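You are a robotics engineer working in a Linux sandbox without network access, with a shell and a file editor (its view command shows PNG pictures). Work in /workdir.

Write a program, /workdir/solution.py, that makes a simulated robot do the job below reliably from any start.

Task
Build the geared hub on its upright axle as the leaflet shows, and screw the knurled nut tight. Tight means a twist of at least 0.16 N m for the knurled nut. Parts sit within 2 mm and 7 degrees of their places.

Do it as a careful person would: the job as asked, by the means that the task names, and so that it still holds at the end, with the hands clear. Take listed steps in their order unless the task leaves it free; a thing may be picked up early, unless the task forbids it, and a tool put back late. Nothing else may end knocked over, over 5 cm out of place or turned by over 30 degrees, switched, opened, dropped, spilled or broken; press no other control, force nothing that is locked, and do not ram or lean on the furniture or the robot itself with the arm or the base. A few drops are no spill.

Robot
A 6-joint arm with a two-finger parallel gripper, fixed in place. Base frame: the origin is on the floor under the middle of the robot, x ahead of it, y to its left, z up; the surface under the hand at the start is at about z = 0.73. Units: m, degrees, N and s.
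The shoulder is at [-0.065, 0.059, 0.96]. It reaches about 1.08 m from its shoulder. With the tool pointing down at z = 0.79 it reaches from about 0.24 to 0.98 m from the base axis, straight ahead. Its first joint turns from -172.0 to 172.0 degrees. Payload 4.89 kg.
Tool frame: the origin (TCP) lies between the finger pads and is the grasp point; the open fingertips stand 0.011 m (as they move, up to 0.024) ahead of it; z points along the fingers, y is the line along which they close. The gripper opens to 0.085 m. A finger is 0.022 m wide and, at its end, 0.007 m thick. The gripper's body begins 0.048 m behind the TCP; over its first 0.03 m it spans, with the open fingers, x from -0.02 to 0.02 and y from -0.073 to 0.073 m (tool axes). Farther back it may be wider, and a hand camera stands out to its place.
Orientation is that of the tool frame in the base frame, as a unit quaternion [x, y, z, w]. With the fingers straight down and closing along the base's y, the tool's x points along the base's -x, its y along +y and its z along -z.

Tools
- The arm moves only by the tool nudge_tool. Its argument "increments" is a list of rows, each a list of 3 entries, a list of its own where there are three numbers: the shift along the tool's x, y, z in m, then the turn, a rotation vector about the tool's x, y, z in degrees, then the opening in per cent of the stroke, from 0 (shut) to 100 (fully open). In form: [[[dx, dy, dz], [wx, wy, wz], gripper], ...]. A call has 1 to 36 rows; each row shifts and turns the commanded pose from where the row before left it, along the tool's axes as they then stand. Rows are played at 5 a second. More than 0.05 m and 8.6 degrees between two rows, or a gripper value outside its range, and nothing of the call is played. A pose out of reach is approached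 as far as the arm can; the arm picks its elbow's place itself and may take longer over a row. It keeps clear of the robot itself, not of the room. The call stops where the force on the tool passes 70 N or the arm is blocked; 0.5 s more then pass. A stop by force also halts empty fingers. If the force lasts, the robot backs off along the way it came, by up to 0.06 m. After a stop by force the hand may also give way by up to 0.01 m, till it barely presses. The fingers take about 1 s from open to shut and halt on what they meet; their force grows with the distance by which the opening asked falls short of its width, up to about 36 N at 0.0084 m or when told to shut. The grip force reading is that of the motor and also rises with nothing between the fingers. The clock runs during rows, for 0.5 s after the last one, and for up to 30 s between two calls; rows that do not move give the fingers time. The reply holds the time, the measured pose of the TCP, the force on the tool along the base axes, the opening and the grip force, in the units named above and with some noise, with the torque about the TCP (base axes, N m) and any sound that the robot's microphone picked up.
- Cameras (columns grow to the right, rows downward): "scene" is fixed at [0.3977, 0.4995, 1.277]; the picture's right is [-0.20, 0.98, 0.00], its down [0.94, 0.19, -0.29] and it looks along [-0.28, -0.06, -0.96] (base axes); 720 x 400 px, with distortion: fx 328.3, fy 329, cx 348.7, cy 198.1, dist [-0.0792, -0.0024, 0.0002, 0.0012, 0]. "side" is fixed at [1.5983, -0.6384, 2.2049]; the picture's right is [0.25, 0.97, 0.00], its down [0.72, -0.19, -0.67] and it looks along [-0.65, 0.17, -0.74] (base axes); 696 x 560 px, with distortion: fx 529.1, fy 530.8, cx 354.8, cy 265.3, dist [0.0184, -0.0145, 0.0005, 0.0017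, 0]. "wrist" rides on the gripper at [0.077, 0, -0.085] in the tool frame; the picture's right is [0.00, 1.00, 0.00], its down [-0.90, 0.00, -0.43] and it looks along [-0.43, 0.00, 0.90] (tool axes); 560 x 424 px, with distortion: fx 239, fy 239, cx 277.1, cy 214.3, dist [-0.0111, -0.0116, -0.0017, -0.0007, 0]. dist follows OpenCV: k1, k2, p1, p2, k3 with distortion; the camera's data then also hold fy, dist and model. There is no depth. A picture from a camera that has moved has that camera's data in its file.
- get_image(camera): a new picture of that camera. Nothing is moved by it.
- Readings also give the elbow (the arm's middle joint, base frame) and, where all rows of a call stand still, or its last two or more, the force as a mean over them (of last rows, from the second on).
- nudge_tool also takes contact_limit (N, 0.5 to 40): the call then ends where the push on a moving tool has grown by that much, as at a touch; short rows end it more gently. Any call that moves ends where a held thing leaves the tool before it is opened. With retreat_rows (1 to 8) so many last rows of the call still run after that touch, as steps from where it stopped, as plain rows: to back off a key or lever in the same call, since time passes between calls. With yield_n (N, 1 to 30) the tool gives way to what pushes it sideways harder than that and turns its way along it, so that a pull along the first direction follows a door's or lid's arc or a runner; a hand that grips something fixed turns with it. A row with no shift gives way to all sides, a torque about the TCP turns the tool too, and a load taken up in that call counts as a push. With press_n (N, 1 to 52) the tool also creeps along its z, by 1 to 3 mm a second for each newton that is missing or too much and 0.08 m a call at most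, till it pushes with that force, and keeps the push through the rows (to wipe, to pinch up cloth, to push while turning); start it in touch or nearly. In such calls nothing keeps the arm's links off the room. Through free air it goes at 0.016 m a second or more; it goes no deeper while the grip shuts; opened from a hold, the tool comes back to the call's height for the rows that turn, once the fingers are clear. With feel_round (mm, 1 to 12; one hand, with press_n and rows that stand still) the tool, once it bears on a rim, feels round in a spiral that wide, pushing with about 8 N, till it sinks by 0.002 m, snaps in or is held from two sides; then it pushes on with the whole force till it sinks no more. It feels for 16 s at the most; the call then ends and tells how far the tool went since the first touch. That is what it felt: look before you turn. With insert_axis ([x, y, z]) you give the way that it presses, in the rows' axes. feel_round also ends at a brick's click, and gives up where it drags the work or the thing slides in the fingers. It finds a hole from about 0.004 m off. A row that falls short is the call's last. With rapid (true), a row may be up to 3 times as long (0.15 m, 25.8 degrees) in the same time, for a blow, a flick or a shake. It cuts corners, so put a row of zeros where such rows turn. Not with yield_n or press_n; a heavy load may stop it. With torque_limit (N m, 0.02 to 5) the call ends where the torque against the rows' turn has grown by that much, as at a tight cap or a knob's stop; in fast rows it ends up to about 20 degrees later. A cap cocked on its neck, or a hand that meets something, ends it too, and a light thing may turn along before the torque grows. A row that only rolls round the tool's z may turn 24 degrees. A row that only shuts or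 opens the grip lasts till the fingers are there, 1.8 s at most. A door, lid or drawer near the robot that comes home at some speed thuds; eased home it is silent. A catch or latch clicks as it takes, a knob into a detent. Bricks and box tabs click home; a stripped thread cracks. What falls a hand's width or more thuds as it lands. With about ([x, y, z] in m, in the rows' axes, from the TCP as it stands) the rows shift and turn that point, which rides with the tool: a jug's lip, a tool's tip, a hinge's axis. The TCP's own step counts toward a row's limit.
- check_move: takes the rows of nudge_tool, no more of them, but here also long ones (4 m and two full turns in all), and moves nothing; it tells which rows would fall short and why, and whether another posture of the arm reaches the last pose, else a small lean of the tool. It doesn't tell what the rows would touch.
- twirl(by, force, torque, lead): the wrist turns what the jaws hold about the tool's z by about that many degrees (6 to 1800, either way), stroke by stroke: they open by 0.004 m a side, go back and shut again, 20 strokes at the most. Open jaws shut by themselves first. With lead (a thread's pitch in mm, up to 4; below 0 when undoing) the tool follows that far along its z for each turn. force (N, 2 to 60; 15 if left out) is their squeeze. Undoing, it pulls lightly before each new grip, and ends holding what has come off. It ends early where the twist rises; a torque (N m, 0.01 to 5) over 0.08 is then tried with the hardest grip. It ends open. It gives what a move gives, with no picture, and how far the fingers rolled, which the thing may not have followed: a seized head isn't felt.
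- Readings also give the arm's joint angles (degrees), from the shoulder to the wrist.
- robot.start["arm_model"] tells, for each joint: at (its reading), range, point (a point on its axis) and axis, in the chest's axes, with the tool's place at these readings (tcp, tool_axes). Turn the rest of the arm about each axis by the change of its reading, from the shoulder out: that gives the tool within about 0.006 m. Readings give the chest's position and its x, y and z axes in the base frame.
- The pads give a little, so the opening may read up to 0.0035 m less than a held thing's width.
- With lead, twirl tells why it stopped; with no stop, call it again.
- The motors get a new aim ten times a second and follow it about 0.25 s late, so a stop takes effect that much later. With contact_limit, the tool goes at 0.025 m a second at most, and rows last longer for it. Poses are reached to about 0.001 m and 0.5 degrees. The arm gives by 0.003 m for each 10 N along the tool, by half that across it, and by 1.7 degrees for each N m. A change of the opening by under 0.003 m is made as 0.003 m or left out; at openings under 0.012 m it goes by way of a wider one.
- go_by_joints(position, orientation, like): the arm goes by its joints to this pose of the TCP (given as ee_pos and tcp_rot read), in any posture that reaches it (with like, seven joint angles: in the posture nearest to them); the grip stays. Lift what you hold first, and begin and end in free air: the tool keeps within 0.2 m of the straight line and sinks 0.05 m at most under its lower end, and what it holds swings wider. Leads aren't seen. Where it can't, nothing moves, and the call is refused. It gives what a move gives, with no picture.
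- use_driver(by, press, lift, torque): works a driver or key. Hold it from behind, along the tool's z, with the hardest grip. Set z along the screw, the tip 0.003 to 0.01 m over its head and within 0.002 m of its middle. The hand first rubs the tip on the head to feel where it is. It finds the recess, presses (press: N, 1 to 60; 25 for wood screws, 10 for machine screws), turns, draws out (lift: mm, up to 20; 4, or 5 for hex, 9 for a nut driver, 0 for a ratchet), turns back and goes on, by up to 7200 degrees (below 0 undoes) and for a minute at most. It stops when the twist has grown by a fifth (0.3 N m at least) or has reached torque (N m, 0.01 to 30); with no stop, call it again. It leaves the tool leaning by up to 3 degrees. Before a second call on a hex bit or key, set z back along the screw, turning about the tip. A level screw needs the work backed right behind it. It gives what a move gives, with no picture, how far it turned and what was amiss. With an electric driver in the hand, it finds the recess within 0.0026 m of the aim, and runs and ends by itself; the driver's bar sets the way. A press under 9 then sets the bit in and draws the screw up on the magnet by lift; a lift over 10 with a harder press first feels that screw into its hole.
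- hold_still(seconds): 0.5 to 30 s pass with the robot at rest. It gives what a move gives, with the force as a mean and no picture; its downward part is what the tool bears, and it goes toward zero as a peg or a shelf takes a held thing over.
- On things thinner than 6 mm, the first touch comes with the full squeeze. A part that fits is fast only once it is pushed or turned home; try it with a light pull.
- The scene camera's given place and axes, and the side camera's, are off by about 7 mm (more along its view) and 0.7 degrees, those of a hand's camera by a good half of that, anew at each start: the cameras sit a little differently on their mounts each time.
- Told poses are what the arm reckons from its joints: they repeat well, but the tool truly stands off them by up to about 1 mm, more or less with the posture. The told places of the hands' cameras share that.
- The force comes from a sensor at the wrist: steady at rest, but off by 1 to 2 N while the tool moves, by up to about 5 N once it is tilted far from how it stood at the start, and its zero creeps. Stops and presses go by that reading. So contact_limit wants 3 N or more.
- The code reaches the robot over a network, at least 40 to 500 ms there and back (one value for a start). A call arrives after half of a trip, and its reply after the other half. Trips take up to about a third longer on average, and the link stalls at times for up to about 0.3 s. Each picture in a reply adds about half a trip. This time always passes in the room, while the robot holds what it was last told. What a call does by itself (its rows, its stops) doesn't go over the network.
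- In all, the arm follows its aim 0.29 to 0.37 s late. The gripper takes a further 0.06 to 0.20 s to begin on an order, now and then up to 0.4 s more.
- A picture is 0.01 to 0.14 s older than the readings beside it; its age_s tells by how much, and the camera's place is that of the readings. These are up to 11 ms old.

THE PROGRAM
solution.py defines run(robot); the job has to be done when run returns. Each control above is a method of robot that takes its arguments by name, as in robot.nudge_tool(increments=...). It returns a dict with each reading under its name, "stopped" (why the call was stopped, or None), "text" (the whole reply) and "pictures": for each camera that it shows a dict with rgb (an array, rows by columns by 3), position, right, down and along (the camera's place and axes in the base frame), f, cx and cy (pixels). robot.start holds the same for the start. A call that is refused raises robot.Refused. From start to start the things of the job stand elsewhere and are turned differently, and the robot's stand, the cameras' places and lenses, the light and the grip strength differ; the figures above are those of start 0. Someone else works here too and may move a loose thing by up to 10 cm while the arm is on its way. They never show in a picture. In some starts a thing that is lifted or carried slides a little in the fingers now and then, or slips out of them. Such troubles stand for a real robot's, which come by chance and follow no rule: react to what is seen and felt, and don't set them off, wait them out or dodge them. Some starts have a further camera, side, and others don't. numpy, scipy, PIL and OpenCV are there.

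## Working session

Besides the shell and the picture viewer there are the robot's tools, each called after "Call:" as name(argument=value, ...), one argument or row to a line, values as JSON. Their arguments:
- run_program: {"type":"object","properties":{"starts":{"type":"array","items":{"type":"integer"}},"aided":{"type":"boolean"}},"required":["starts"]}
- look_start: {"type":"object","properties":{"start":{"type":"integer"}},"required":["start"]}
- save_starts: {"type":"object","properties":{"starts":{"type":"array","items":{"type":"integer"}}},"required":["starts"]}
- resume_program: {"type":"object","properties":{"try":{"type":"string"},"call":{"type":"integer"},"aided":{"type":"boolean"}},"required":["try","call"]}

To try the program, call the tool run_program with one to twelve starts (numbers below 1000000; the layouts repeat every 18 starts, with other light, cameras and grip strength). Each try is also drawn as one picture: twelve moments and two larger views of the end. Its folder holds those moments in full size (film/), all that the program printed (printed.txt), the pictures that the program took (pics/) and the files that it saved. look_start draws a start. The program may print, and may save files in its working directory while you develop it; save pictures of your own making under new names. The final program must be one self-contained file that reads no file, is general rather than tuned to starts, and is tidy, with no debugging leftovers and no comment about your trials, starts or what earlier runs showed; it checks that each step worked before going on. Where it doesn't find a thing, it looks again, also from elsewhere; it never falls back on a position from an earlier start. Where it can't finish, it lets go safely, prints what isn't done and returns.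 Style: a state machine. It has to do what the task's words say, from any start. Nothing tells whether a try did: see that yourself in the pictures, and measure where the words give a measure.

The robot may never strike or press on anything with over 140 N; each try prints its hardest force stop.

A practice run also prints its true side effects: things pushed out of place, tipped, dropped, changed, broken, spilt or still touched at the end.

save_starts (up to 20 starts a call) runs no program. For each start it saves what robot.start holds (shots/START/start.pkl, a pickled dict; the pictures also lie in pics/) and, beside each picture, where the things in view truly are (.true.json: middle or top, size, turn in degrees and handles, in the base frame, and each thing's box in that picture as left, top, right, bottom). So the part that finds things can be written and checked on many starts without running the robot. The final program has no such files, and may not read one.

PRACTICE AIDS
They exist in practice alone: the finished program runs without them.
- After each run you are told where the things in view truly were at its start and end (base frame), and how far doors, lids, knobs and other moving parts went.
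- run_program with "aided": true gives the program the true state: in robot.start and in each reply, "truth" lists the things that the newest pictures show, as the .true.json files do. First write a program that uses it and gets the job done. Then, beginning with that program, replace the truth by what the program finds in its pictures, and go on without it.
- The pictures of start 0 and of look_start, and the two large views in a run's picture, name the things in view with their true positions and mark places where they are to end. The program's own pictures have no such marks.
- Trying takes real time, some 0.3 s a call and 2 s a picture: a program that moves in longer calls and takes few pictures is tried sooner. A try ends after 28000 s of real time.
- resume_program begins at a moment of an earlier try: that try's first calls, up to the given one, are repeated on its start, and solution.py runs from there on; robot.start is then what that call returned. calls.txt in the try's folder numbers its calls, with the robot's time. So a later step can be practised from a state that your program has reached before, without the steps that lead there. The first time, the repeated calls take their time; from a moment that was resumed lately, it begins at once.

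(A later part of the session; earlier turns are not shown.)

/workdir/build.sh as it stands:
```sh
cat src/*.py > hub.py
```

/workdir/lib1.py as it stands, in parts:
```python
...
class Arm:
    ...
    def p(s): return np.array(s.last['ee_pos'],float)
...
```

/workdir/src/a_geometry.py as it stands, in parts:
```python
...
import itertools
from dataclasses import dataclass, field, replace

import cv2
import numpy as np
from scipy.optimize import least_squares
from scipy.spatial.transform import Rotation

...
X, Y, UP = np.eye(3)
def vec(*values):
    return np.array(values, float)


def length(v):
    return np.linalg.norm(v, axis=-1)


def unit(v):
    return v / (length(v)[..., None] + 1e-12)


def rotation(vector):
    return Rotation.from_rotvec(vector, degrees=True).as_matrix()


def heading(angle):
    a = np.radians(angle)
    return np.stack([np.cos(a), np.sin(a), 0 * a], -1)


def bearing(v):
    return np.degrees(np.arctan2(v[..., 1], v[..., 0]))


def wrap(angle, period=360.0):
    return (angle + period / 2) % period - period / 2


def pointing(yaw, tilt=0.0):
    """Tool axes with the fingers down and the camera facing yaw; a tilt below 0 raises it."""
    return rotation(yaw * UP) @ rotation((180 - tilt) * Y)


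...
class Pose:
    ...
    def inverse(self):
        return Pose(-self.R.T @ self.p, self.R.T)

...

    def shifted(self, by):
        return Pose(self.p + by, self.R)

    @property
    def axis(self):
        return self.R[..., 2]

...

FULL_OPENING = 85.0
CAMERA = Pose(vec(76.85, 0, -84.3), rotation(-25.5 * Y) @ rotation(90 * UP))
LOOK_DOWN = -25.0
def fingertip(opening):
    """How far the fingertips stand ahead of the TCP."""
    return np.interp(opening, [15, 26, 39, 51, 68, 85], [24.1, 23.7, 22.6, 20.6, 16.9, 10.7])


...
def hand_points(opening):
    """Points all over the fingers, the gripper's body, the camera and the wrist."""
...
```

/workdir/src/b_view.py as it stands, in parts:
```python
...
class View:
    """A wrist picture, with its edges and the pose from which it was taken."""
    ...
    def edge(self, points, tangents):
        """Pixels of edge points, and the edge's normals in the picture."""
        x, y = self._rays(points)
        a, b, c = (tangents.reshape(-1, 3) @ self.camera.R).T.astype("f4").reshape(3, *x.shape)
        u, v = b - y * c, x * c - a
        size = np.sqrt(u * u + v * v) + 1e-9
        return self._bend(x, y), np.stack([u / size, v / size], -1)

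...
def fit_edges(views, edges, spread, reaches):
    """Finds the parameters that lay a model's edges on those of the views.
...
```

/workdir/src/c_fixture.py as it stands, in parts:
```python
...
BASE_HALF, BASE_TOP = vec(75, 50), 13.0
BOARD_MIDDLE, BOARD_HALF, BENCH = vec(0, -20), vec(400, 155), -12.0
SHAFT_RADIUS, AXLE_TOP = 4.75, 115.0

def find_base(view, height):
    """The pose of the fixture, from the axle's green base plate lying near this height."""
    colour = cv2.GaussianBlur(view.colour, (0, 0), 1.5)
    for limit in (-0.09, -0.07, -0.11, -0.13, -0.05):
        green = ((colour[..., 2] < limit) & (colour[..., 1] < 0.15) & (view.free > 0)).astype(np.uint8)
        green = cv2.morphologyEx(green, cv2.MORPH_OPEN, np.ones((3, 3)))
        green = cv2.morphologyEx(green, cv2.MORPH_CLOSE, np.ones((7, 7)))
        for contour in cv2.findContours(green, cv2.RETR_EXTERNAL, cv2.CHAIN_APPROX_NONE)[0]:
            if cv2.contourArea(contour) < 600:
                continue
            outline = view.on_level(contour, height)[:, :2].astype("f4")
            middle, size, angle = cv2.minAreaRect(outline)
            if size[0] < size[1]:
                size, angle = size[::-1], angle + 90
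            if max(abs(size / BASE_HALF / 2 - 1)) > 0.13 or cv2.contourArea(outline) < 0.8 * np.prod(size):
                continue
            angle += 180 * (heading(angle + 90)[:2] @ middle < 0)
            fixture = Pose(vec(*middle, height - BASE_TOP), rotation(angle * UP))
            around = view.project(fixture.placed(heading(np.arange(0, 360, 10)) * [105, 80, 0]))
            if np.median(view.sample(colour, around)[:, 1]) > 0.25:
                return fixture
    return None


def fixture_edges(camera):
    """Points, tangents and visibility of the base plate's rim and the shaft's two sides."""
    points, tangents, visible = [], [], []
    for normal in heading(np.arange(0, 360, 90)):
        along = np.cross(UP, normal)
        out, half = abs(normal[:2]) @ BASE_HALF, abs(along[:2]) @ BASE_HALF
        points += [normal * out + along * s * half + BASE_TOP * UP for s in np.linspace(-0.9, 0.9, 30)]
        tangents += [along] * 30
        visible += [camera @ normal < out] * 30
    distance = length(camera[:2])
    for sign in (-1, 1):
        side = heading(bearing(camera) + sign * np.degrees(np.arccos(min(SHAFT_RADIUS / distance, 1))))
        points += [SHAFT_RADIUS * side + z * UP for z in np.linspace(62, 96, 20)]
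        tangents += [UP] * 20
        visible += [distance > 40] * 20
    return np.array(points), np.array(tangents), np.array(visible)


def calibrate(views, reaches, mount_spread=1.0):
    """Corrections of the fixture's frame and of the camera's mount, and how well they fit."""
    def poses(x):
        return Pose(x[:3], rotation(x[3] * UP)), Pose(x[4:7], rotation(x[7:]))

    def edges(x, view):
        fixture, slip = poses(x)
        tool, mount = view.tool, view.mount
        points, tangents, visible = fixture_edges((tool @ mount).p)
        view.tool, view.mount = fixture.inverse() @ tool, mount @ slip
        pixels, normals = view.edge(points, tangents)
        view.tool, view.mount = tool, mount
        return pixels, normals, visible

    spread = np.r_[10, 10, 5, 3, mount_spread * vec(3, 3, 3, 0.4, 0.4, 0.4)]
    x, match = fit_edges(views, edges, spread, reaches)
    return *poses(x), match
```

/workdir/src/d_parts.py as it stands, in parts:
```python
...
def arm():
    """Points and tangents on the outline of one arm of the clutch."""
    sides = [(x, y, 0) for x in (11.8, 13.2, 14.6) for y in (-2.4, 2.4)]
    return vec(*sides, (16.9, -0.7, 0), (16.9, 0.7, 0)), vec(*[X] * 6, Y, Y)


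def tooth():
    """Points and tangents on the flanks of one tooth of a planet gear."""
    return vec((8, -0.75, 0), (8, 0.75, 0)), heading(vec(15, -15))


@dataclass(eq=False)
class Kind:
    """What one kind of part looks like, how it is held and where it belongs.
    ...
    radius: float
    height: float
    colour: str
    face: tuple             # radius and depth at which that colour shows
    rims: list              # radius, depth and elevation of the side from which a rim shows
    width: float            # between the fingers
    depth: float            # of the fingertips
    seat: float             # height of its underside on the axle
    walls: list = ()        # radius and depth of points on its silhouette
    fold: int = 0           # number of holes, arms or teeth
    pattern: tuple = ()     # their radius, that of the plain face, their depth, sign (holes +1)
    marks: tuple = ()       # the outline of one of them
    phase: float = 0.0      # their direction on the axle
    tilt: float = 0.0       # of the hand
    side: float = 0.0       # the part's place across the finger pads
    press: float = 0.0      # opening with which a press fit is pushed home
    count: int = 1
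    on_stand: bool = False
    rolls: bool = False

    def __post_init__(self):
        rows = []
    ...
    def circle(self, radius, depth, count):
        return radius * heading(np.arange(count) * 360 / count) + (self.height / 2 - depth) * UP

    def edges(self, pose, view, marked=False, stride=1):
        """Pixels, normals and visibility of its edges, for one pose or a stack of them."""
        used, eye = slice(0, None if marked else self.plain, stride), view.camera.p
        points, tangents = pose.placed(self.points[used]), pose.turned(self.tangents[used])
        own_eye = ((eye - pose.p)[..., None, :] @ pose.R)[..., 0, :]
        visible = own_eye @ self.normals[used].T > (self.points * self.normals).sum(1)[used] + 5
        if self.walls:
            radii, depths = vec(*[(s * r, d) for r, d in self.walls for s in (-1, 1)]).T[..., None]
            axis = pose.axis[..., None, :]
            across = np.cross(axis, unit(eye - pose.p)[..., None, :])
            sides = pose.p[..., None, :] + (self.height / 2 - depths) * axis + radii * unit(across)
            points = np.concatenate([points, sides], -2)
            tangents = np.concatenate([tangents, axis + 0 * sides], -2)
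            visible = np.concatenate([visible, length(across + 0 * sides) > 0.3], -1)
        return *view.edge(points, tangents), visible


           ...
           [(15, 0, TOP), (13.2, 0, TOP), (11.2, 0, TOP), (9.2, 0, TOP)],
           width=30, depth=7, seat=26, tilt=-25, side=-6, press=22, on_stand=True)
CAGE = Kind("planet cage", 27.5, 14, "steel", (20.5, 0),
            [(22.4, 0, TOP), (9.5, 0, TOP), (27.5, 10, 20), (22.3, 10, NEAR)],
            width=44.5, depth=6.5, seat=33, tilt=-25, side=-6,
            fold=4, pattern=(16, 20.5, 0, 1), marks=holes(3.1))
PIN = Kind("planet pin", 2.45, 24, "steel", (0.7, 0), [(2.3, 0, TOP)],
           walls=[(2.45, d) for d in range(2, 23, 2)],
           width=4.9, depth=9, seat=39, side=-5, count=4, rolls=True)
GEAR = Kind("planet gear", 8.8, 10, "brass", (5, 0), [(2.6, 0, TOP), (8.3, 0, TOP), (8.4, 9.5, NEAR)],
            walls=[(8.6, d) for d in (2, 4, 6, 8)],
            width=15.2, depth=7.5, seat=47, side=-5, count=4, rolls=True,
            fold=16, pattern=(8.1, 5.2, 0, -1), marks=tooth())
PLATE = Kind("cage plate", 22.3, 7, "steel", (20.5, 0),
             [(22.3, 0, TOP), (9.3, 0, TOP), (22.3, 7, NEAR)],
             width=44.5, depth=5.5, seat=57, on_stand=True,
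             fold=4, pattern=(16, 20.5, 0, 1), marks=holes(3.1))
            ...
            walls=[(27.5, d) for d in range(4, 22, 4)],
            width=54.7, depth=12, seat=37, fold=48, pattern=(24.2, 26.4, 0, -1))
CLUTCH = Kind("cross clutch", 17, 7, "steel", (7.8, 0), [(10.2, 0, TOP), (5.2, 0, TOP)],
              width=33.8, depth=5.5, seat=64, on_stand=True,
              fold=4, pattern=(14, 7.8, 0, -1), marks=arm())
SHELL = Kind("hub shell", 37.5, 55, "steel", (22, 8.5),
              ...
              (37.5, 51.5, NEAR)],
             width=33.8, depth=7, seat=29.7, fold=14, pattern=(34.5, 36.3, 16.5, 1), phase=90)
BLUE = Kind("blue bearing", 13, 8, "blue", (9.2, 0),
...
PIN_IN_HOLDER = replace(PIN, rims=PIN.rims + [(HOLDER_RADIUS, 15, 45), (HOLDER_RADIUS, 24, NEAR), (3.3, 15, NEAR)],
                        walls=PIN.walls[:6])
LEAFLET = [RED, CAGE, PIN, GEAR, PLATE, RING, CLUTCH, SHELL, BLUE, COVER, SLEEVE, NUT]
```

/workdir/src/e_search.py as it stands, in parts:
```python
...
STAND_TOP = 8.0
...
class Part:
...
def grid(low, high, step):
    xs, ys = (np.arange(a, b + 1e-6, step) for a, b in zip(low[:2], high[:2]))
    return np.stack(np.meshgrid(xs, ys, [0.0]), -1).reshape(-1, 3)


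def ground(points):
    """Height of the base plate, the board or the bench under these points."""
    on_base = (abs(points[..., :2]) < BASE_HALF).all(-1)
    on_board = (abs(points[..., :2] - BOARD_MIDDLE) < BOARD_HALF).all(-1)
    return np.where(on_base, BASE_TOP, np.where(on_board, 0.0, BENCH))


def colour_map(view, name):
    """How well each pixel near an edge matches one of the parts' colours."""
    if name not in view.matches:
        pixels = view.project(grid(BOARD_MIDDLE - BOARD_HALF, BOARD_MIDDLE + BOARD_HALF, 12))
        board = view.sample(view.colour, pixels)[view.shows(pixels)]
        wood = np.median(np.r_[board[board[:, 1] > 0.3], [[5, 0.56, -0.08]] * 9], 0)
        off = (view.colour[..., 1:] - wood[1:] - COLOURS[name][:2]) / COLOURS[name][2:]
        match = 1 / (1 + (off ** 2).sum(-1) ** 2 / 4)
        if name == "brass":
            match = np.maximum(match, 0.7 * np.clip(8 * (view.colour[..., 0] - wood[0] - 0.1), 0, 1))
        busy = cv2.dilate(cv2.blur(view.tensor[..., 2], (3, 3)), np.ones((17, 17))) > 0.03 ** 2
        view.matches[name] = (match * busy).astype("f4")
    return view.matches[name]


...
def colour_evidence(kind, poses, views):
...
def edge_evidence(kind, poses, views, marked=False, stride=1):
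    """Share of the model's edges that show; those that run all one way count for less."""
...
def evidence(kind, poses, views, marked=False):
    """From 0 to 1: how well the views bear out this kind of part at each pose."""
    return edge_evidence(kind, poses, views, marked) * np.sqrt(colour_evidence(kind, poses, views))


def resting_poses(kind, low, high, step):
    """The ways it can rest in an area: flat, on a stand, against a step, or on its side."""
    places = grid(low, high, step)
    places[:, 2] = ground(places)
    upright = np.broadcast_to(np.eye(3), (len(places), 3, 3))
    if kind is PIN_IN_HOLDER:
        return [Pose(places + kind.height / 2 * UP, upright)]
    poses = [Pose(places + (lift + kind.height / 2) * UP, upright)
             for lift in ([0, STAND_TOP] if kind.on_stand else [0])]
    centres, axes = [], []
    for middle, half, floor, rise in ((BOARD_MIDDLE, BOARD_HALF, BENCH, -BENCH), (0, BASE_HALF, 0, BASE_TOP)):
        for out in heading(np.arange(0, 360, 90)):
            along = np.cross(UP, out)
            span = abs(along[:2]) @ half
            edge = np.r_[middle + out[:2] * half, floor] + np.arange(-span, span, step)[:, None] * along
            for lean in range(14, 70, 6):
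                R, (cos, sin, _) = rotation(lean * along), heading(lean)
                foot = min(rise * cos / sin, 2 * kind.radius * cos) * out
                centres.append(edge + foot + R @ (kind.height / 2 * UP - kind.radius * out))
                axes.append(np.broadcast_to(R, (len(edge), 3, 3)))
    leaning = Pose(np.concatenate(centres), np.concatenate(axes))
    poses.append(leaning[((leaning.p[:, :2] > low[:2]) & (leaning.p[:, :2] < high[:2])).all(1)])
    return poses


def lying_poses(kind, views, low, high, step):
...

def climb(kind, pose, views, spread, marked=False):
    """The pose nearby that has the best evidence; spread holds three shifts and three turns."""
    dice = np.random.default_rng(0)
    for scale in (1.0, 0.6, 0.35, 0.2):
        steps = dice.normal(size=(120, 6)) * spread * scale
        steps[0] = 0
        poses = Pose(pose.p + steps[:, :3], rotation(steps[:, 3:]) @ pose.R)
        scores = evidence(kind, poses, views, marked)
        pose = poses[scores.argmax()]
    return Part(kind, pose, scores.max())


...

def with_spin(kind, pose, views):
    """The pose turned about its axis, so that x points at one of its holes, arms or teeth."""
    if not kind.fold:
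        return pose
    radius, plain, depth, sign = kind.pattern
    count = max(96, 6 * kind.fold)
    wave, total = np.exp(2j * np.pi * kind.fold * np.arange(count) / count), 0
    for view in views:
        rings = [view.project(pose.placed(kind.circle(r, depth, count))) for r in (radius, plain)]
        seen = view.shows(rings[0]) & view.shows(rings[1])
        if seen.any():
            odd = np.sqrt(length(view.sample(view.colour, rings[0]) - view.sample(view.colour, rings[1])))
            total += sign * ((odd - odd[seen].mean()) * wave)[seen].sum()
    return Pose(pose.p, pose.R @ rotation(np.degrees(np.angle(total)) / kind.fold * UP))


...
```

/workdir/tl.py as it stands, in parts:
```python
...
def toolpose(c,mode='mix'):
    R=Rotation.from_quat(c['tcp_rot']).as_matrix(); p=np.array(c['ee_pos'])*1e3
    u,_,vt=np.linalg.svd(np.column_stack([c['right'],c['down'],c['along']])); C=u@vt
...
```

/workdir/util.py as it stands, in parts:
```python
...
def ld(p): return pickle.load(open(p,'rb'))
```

View /workdir/t.png

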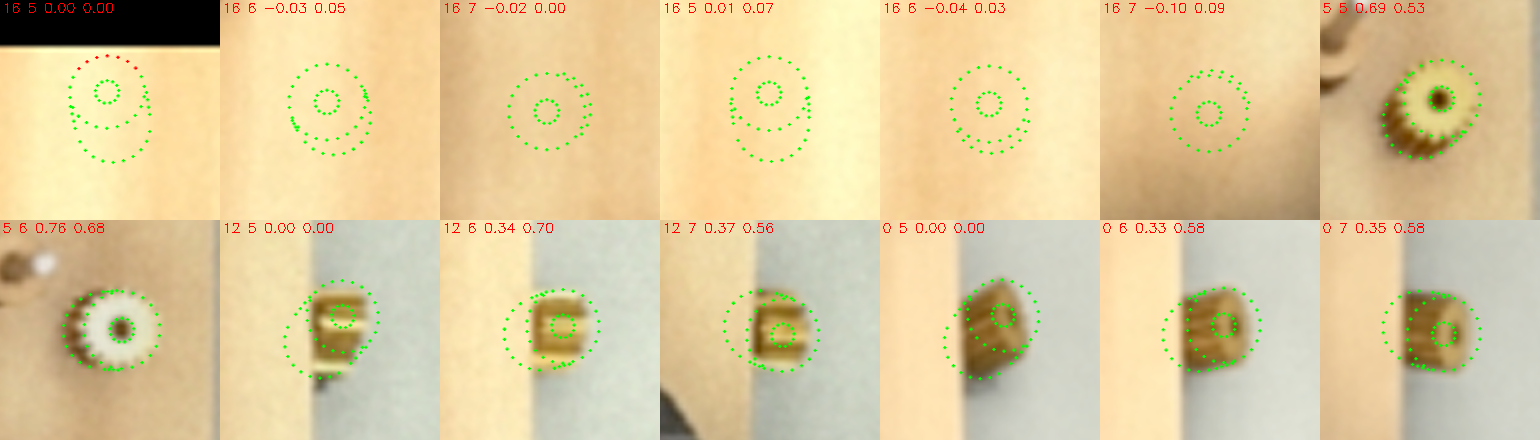

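```bash
cd /workdir && python3 - <<'E'
s=open('src/a_geometry.py').read()
s=s.replace("vec(76.85, 0, -84.3)","vec(76.85, 0, -84.75)")
s=s.replace("from scipy.optimize import least_squares\n","")
s=s.replace("from dataclasses import dataclass, field, replace\n","from dataclasses import dataclass, field, replace\nfrom enum import Enum, auto\n")
s=s.replace('''@dataclass
class Pose:''','''def yaw_and_tilt(axes):
    return bearing(axes[:, 1]) - 90, -np.degrees(np.arctan2(axes[2, 0], -axes[2, 2]))


@dataclass
class Pose:''')
s=s.replace('''    return rotation(yaw * UP) @ rotation((180 - tilt) * Y)''','''    return rotation(np.multiply.outer(yaw, UP)) @ rotation(np.multiply.outer(180 - tilt, Y))''')
s=s.replace('''    def shifted(self, by):
        return Pose(self.p + by, self.R)
''','''    def raised(self, by):
        return Pose(self.p + by * UP, self.R)
''')
s=s.replace("FULL_OPENING = 85.0","FULL_OPENING, PAD_HALF = 85.0, 11.0")
open('src/a_geometry.py','w').write(s)

s=open('src/c_fixture.py').read()
s=s.replace('''def find_base(view''','''def within(points, middle, half):
    return (abs(points[..., 0] - middle[0]) < half[0]) & (abs(points[..., 1] - middle[1]) < half[1])


def ground(points, margin=0.0):
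    """Height of the base plate, the board or the bench under these points."""
    board = np.where(within(points, BOARD_MIDDLE, BOARD_HALF + margin), 0.0, BENCH)
    return np.where(within(points, (0, 0), BASE_HALF + margin), BASE_TOP, board)


def in_sight(points, eye):
    """False for points that the board or the shaft hides from the eye."""
    ray, height = eye - points, points[..., 2]
    sunk = (height < -1) & within(points - ray * (points / (ray + 1e-9))[..., 2:], BOARD_MIDDLE, BOARD_HALF)
    share = -(points * ray)[..., :2].sum(-1) / ((ray ** 2)[..., :2].sum(-1) + 1e-9)
    nearest = points + np.maximum(share, 0)[..., None] * ray
    return ~sunk & ((length(nearest[..., :2]) > SHAFT_RADIUS + 1) | (nearest[..., 2] > AXLE_TOP + 8))


def find_base(view''')
s=s.replace("visible += [camera @ normal < out] * 30","visible += [camera @ normal < out - 8] * 30")
s=s.replace("def calibrate(views, reaches, mount_spread=1.0):","def calibrate(views):")
s=s.replace("spread = np.r_[10, 10, 5, 3, mount_spread * vec(3, 3, 3, 0.4, 0.4, 0.4)]\n    x, match = fit_edges(views, edges, spread, reaches)","x, match = fit_edges(views, edges, vec(10, 10, 5, 3, 3, 3, 3, 0.4, 0.4, 0.4), (14, 9, 5, 3, 2, 1.5))")
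open('src/c_fixture.py','w').write(s)

s=open('src/d_parts.py').read()
s=s.replace("        return *view.edge(points, tangents), visible\n","        return *view.edge(points, tangents), visible & in_sight(points, eye) if stride == 1 else visible\n")
s=s.replace('''    walls: list = ()''','''    entry: float = AXLE_TOP  # height of its underside where it first has to fit
    shoulder: float = 99.0  # depth at which it grows wider than the fingers' place
    walls: list = ()''')
s=s.replace('''    tilt: float = 0.0 ''','''    yaw_step: float = 15.0  # between the directions from which it may be gripped
    tilt: float = 0.0 ''')
s=s.replace("seat=26, tilt=-25, side=-6, press=22,","seat=26, entry=57, tilt=-25, side=-6, press=21,")
s=s.replace('''14, "steel", (20.5, 0),
            [(22.4''','''14, "steel", (25, 10),
            [(22.4''')
s=s.replace("seat=33, tilt","seat=33, entry=57, shoulder=10, tilt")
s=s.replace("seat=39, side=-5","seat=39, entry=47, side=-7")
s=s.replace("seat=47, side=-5","seat=47, entry=63, side=-6.5")
s=s.replace("marks=tooth())","marks=tooth(), phase=11.25, yaw_step=22.5)")
s=s.replace("seat=57, on_stand","seat=57, entry=63, on_stand")
s=s.replace("seat=37, fold","seat=37, entry=64, fold")
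s=s.replace("marks=arm())","marks=arm(), yaw_step=90)")
s=s.replace("seat=29.7, fold","seat=29.7, entry=64, shoulder=8.5,\n             fold")
open('src/d_parts.py','w').write(s)

s=open('src/e_search.py').read()
s=s[:s.index('def ground(points)')]+s[s.index('def colour_map'):]
old=s[s.index('def climb'):s.index('def with_spin')]
new='''def climb(kind, pose, views, spread, axes=np.eye(3)):
    """The pose nearby with the best evidence; spread holds shifts and turns along axes."""
    dice = np.random.default_rng(0)
    for scale in (1.0, 0.6, 0.35, 0.2):
        steps = dice.normal(size=(120, 6)) * spread * scale
        steps[0] = 0
        poses = Pose(pose.p + steps[:, :3] @ axes.T, rotation(steps[:, 3:] @ axes.T) @ pose.R)
        scores = evidence(kind, poses, views)
        pose = poses[scores.argmax()]
    return Part(kind, pose, scores.max())


def freedom(pose):
    """The shifts and turns that its way of resting leaves open."""
    if pose.lean < 1:
        return vec(1, 1, 0, 0, 0, 0)
    return vec(1, 1, 0, 0, 0, 4) if pose.lean > 89 else vec(1, 1, 0.5, 2, 2, 0)


def candidates(kind, views, area, step, number, taken=()):
    """The likeliest places of a kind in an area, best first, leaving out those already taken."""
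    sets = resting_poses(kind, *area, step)
    if kind.rolls:
        sets.append(lying_poses(kind, views, *area, step))
    found = []
    for poses in sets:
        for other in taken:
            poses = poses[length((poses.p - other.pose.p)[:, :2]) > other.kind.radius]
        colours = colour_evidence(kind, poses, views)
        poses, colours = poses[colours > 0.4], colours[colours > 0.4]
        scores = edge_evidence(kind, poses, views, stride=1 + kind.plain // 40) * np.sqrt(colours)
        for _ in range(number):
            if len(scores) and scores.max() > 0.25:
                pose = poses[scores.argmax()]
                scores[length(poses.p - pose.p) < kind.radius + 5] = 0
                part = climb(kind, pose, views, freedom(pose))
                part.score -= 0.06 * (pose.lean > 1)
                found.append(part)
    return apart(sorted(found, key=lambda part: -part.score))


def overlap(a, b):
    return length((a.pose.p - b.pose.p)[:2]) < max(a.kind.radius, b.kind.radius, 5) + 4


def apart(parts):
    """The parts that don't overlap an earlier one."""
    kept = []
    for part in parts:
        if not any(overlap(part, other) for other in kept):
            kept.append(part)
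    return kept


'''
s=s.replace(old,new)
s=s.replace('''    if kind is PIN_IN_HOLDER:
        return [Pose(places + kind.height / 2 * UP, upright)]
    poses = [Pose(places + (lift + kind.height / 2) * UP, upright)
             for lift in ([0, STAND_TOP] if kind.on_stand else [0])]
''','''    poses = [Pose(places + (lift + kind.height / 2) * UP, upright)
             for lift in ([0, STAND_TOP] if kind.on_stand else [0])]
    if kind.name == PIN.name:
        return poses if kind is PIN_IN_HOLDER else []
''')
open('src/e_search.py','w').write(s)
s=open('src/d_parts.py').read()
s=s.replace("walls=PIN.walls[:6])","walls=PIN.walls[:6], rolls=False)")
open('src/d_parts.py','w').write(s)
E
cat > src/f_arm.py <<'E'
# ---------------------------------------------------------------------------- the arm

ARM_SPAN, ARM_OFFSET, WRIST_LINK, HAND_LINK = 817.0, 134.0, 100.0, 242.0
ROW_SHIFT, ROW_TURN, ROW_ROLL = 45.0, 8.0, 20.0


class Dropped(Exception):
    """The held part has left the fingers."""


class Blocked(Exception):
    """A move did not get to its end."""


class Arm:
    """Moves, readings and pictures, all in the frame of the fixture."""

    def __init__(self, robot):
        self.robot, self.reading = robot, robot.start
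        self.site, self.mount = Pose(np.zeros(3)), CAMERA
        self.shoulder = 1e3 * np.add(robot.start["chest position"], robot.start["arm_model"]["point"][0])
        self.camera_gaps = []
        self.stroke = 100.0
        self.held_width = None

    @property
    def tool(self):
        place = 1e3 * vec(*self.reading["ee_pos"]) + np.mean(self.camera_gaps or 0.0, axis=0 if self.camera_gaps else None)
        return self.site.inverse() @ Pose(place, Rotation.from_quat(self.reading["tcp_rot"]).as_matrix())

    @property
    def opening(self):
        return max(1e3 * self.reading["gripper_width"], 0.0)

    def look(self):
        picture = self.robot.get_image(camera="wrist")["pictures"]["wrist"]
        axes = np.column_stack([picture["right"], picture["down"], picture["along"]])
        camera = Pose(1e3 * vec(*picture["position"]), Rotation.from_matrix(axes).as_matrix())
        tool = camera @ CAMERA.inverse()
        self.camera_gaps.append(tool.p - 1e3 * vec(*self.reading["ee_pos"]))
        return View(picture, self.site.inverse() @ tool, self.mount, self.opening)

    def posture(self, tool):
        """For a pose of the tool: the reach to spare, and the angles of the first and last joint."""
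        tool = self.site @ tool
        wrist = tool.p - HAND_LINK * tool.axis - self.shoulder
        swing = bearing(wrist) - np.degrees(np.arcsin(min(ARM_OFFSET / length(wrist[:2]), 1)))
        across = heading(swing + 90)
        outward = unit(np.cross(tool.axis, across))
        spare = ARM_SPAN - length(wrist - ARM_OFFSET * across - WRIST_LINK * outward)
        return spare, swing, np.degrees(np.arctan2(-outward @ tool.R[:, 1], -outward @ tool.R[:, 0]))

    def reaches(self, tool):
        spare, _, roll = self.posture(tool)
        return spare > 9 and abs(roll) < 170

    def within_reach(self, tool):
        """The pose, drawn towards the robot if the arm is too short for it."""
        home = (self.site.inverse() @ Pose(self.shoulder)).p
        for _ in range(60):
            if self.posture(tool)[0] < 10:
                tool = Pose(tool.p + 4 * unit((home - tool.p) * [1, 1, 0]), tool.R)
        return tool

    def line(self, start, goal, step=ROW_SHIFT):
        """Poses from start to goal, a row apart, turning the way that the last joint can."""
        ends = []
        for pose in (start, goal):
            yaw, tilt = yaw_and_tilt(pose.R)
            ahead = self.posture(pose)[1] - bearing(self.site.R[:, 0])
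            ends.append(np.r_[pose.p, ahead + wrap(yaw - ahead), tilt])
        change = ends[1] - ends[0]
        rolling = length(change[:3]) < 1 and max(abs(ends[0][4]), abs(ends[1][4])) < 1
        rows = max(length(change[:3]) / step, length(change[3:]) / ROW_TURN, 1)
        path = np.linspace(*ends, int(np.ceil(rows)) + 1)[1:]
        return [Pose(row[:3], pointing(*row[3:])) for row in path]

    def follow(self, poses, **limits):
        """Plays the poses as rows. True if all were played, False if a touch ended them."""
        rows = []
        for last, pose in zip([self.tool] + poses, poses):
            step = last.inverse() @ pose
            turn = Rotation.from_matrix(step.R).as_rotvec(degrees=True)
            rows.append([(step.p / 1e3).tolist(), turn.tolist(), self.stroke])
        for first in range(0, len(rows), 36):
            self.reading = self.robot.nudge_tool(increments=rows[first:first + 36], **limits)
            self.check_hold()
            if self.reading["stopped"] and not limits:
                raise Blocked(self.reading["stopped"])
            if self.reading["stopped"]:
                return False
        return True

    def check_hold(self):
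        if self.held_width and self.opening < self.held_width - min(3.0, self.held_width / 2):
            self.held_width = None
            raise Dropped()

    def move(self, goal, step=ROW_SHIFT, **limits):
        return self.follow(self.line(self.tool, goal, step), **limits)

    def lift(self, by, step=15.0):
        self.move(self.tool.raised(by), step)

    def set_opening(self, opening):
        self.held_width, self.stroke = None, float(np.clip(100 * opening / FULL_OPENING, 0, 100))
        self.follow([self.tool] * 2)

    def grip(self):
        self.set_opening(0)
        self.held_width = self.opening if self.opening > 2 else None

    def push_down(self, force, seconds, **options):
        self.follow([self.tool] * int(5 * seconds), press_n=force,
                    insert_axis=(-self.tool.R[2]).tolist(), **options)

    def twirl(self, **options):
        self.held_width = None
        self.reading = self.robot.twirl(**options)
        self.stroke = float(np.clip(100 * self.opening / FULL_OPENING, 0, 100))
        return self.reading["text"]


E
cat > src/g_plan.py <<'E'
# ---------------------------------------------------------------------------- planning

WIDE_BERTH, TIGHT_BERTH, FINGER_ROOM = 14.0, 1.5, 12.0
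FACING_LEAFLET = 90.0
MOST_TILTS = -55.0, 40.0


def shortfall(points, posts, margin):
    """How far the points must rise to clear the fixture, its neighbours and the posts.

    Posts are upright cylinders: x, y, radius and top. Points may be a stack of sets.
    """
    x, y = points[..., 0], points[..., 1]
    leaflet = np.where(abs(x) < 300, np.minimum(2 * (y + margin - 148), 260), BENCH)
    neighbours = np.interp(margin - x, [455, 456, 477, 478, 560, 561], [BENCH, 30, 30, 115, 115, 400])
    top = np.maximum(ground(points, margin), np.maximum(leaflet, neighbours))
    for px, py, radius, height in posts:
        top = np.where((x - px) ** 2 + (y - py) ** 2 < (radius + margin) ** 2, np.maximum(top, height), top)
    return (top + margin * 0.7 - points[..., 2]).max(-1)


def body_points(kind):
    """Points all over the underside and the sides of a part."""
    return np.concatenate([kind.circle(kind.radius * share, depth, 16)
                           for share, depth in ((1, 0), (1, kind.height), (0.5, kind.height))])


def post_of(part):
    points = part.pose.placed(body_points(part.kind))
    return *part.pose.p[:2], length((points - part.pose.p)[:, :2]).max(), points[:, 2].max()


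def level_tilt(kind, held):
    """The tilt of the hand at which the held part stands upright."""
    tilt = np.degrees(np.arctan2(-held.axis[0], -held.axis[2]))
    return wrap(tilt, 180) if kind.rolls else tilt


def grip_at(part, yaw, tilt, side, shift, hand, posts):
    """The deepest grip in this direction that clears all, and the length that the pads bite."""
    kind, pose = part.kind, part.pose
    axes, tip = pointing(yaw, tilt), fingertip(kind.width)
    anchor = pose.p + (kind.height / 2 - kind.depth) * pose.axis if pose.lean < 75 else pose.p - 3 * UP
    tool = Pose(anchor + shift * heading(yaw) - axes @ [side, 0, tip], axes)
    corners = (pose.inverse() @ tool).placed(vec((-PAD_HALF, 0, tip), (PAD_HALF, 0, tip)))
    too_deep = kind.height / 2 - corners[:, 2].min() - kind.shoulder + 1
    tool = tool.raised(max(0, too_deep, shortfall(tool.placed(hand), posts, TIGHT_BERTH)))
    line = (tool.inverse() @ pose).placed(np.linspace(-0.5, 0.5, 41)[:, None] * kind.height * UP)
    return tool, kind.height * ((abs(line[:, 0]) < PAD_HALF - 0.5) & (line[:, 2] < tip - 0.3)).mean()


def plan_grip(arm, part, posts, for_axle):
    """The best pose of the tool for gripping a part, or None.

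    For the axle, only the kind's own grip will do; else any from which it can be set upright.
    """
    kind, pose = part.kind, part.pose
    hand = np.r_[hand_points(kind.width), hand_points(kind.width + FINGER_ROOM)]
    posts = [post for post in posts if length(pose.p[:2] - post[:2]) < 300]
    if pose.lean < 8:
        yaws = bearing(pose.R[:, 0]) - kind.phase + np.arange(0, 360, kind.yaw_step)
        tilts, shifts = (-25, -12, 0, 12, 25), (-5, 0, 5)
    else:
        yaws = bearing(pose.axis) + vec(0, 180)
        tilts, shifts = np.arange(MOST_TILTS[0], MOST_TILTS[1], 5), np.arange(-12, 13, 2)
    best, lowest = None, np.inf
    for yaw, tilt, shift in itertools.product(yaws, *(([kind.tilt], [0]) if for_axle else (tilts, shifts))):
        side = kind.side if for_axle else np.clip(tilt / 4, -6, 6)
        tool, bite = grip_at(part, yaw, tilt, side, shift, hand, posts)
        if bite < 3.8 or not (arm.reaches(tool) and arm.reaches(tool.raised(35))):
            continue
        crowding = shortfall(tool.raised(kind.height).placed(hand), posts, 6.0)
        cost = abs(wrap(yaw - FACING_LEAFLET)) / 60 - min(bite, 7) + 0.2 * np.clip(crowding, 0, 10)
        if not for_axle:
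            held = tool.inverse() @ pose
            needed = level_tilt(kind, held)
            upright = Pose(np.zeros(3), pointing(0, np.clip(needed, *MOST_TILTS)))
            askew = abs(needed - np.clip(needed, *MOST_TILTS))
            fall = (upright @ held).placed(body_points(kind))[:, 2].min() - upright.placed(hand)[:, 2].min()
            slender = kind.name == PIN.name
            cost += (abs(tilt) + abs(needed)) / 25 + abs(shift) / 8 + askew * (1 if slender else 0.1)
            cost += 0.4 * max(0, fall + 8 * slender)
        if cost < lowest:
            best, lowest = tool, cost
    return best


def plan_view(arm, point, yaw, posts, distance=55.0):
    """A pose with the open hand over a point and the camera facing about this way."""
    hand, options = hand_points(FULL_OPENING), []
    for turn, tilt in itertools.product((0, -20, 20, -45, 45, -70, 70), (0, 15, 30)):
        axes = pointing(yaw + turn, tilt)
        tool = Pose(point - axes @ [0, 0, distance], axes)
        rise = max(0, shortfall(tool.placed(hand), posts, WIDE_BERTH))
        near = arm.within_reach(tool.raised(rise))
        cost = rise + 0.5 * abs(turn) + tilt + length((near.p - tool.p)[:2]) + 1e3 * (not arm.reaches(near))
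        options.append((cost, near))
        if cost < 10:
            break
    return min(options, key=lambda option: option[0])[1]


def plan_spot(arm, near, posts):
    """A roomy place on the board, well within reach."""
    places = grid(BOARD_MIDDLE - BOARD_HALF + 55, BOARD_MIDDLE + BOARD_HALF - [55, 90], 10)
    room = length(np.maximum(abs(places[:, :2]) - BASE_HALF, 0))
    for x, y, radius, top in posts:
        room = np.minimum(room, length(places[:, :2] - [x, y]) - radius - top / 3)
    spare = vec(*[arm.posture(Pose(place + 80 * UP, pointing(0)))[0] for place in places])
    cost = length(places - near) / 12 - np.minimum(room, 60) - np.minimum(spare, 70)
    return places[cost.argmin()]


def plan_route(arm, goal, points, posts, floor):
    """Rows that rise from the tool's pose, pass over all obstacles and come down on the goal."""
    start = arm.tool
    path = [start] + arm.line(start, goal, ROW_SHIFT * 0.75)
    placed = np.stack([pose.placed(points) for pose in path])
    rise = shortfall(placed, posts, WIDE_BERTH)
    if length((goal.p - start.p)[:2]) > 60:
        rise = np.maximum(rise, floor + 8 - placed[..., 2].min(-1))
    heights = vec(*[pose.p[2] for pose in path])
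    apart = np.maximum(abs(np.subtract.outer(*[np.arange(len(path))] * 2)) - 1, 0)
    safe = np.maximum(heights, (heights + rise - 22 * apart).max(1))
    over = [pose.raised(z - pose.p[2]) for pose, z in zip(path, safe)]
    over[1:-1] = [arm.within_reach(pose) for pose in over[1:-1]]
    corners = [start] + over[:1] * 2 * int(safe[0] > heights[0] + 3) + over[1:]
    corners += [over[-1]] * int(safe[-1] > heights[-1] + 3) + [goal]
    return [pose for a, b in zip(corners, corners[1:]) for pose in arm.line(a, b)]


E
sh build.sh; python3 -c "
from tl import *
class R: start=ld('shots/1/start.pkl')
a=Arm(R); print(a.tool.p,a.posture(a.tool),R.start['joint angles'],len(hand_points(30)))
for s in (1,16):
  for n in ('sur7','hi01','hi02','cal1','cal2','cal3'):
    c=ld(f'data/{s}/{n}.pkl'); print(s,n,np.round(a.posture(toolpose(c,'ee')),1),np.round(yaw_and_tilt(toolpose(c,'ee').R)))
"
```

```text
[350.  448.7 997.1] (np.float64(314.9952253227507), np.float64(42.607348523207946), np.float64(-42.60734852320795)) [42.6, 7.1, 0.0, 104.3, 111.4, 90.0, 42.6] 1410
1 sur7 [ 12.6  53.  129.8] [-180.  -25.]
1 hi01 [59.3 38.1 51.7] [90.  0.]
1 hi02 [ 0.5 43.6 46.2] [90.  0.]
1 cal1 [179.2  60.2  27.3] [90. 25.]
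1 cal2 [ 0.5 65.8 23.3] [ 90. -15.]
1 cal3 [ 61.7  64.1 -64. ] [0. 0.]
16 sur7 [172.   15.1 122.3] [-225.  -25.]
16 hi01 [10.5 10.8 34.2] [45. -0.]
16 hi02 [61.4 18.  27. ] [45. -0.]
16 cal1 [311.4  26.5  17.1] [45. 25.]
16 cal2 [71.6 31.2 12.6] [ 45. -25.]
16 cal3 [186.7  29.2 -74.1] [-45.  -0.]
```

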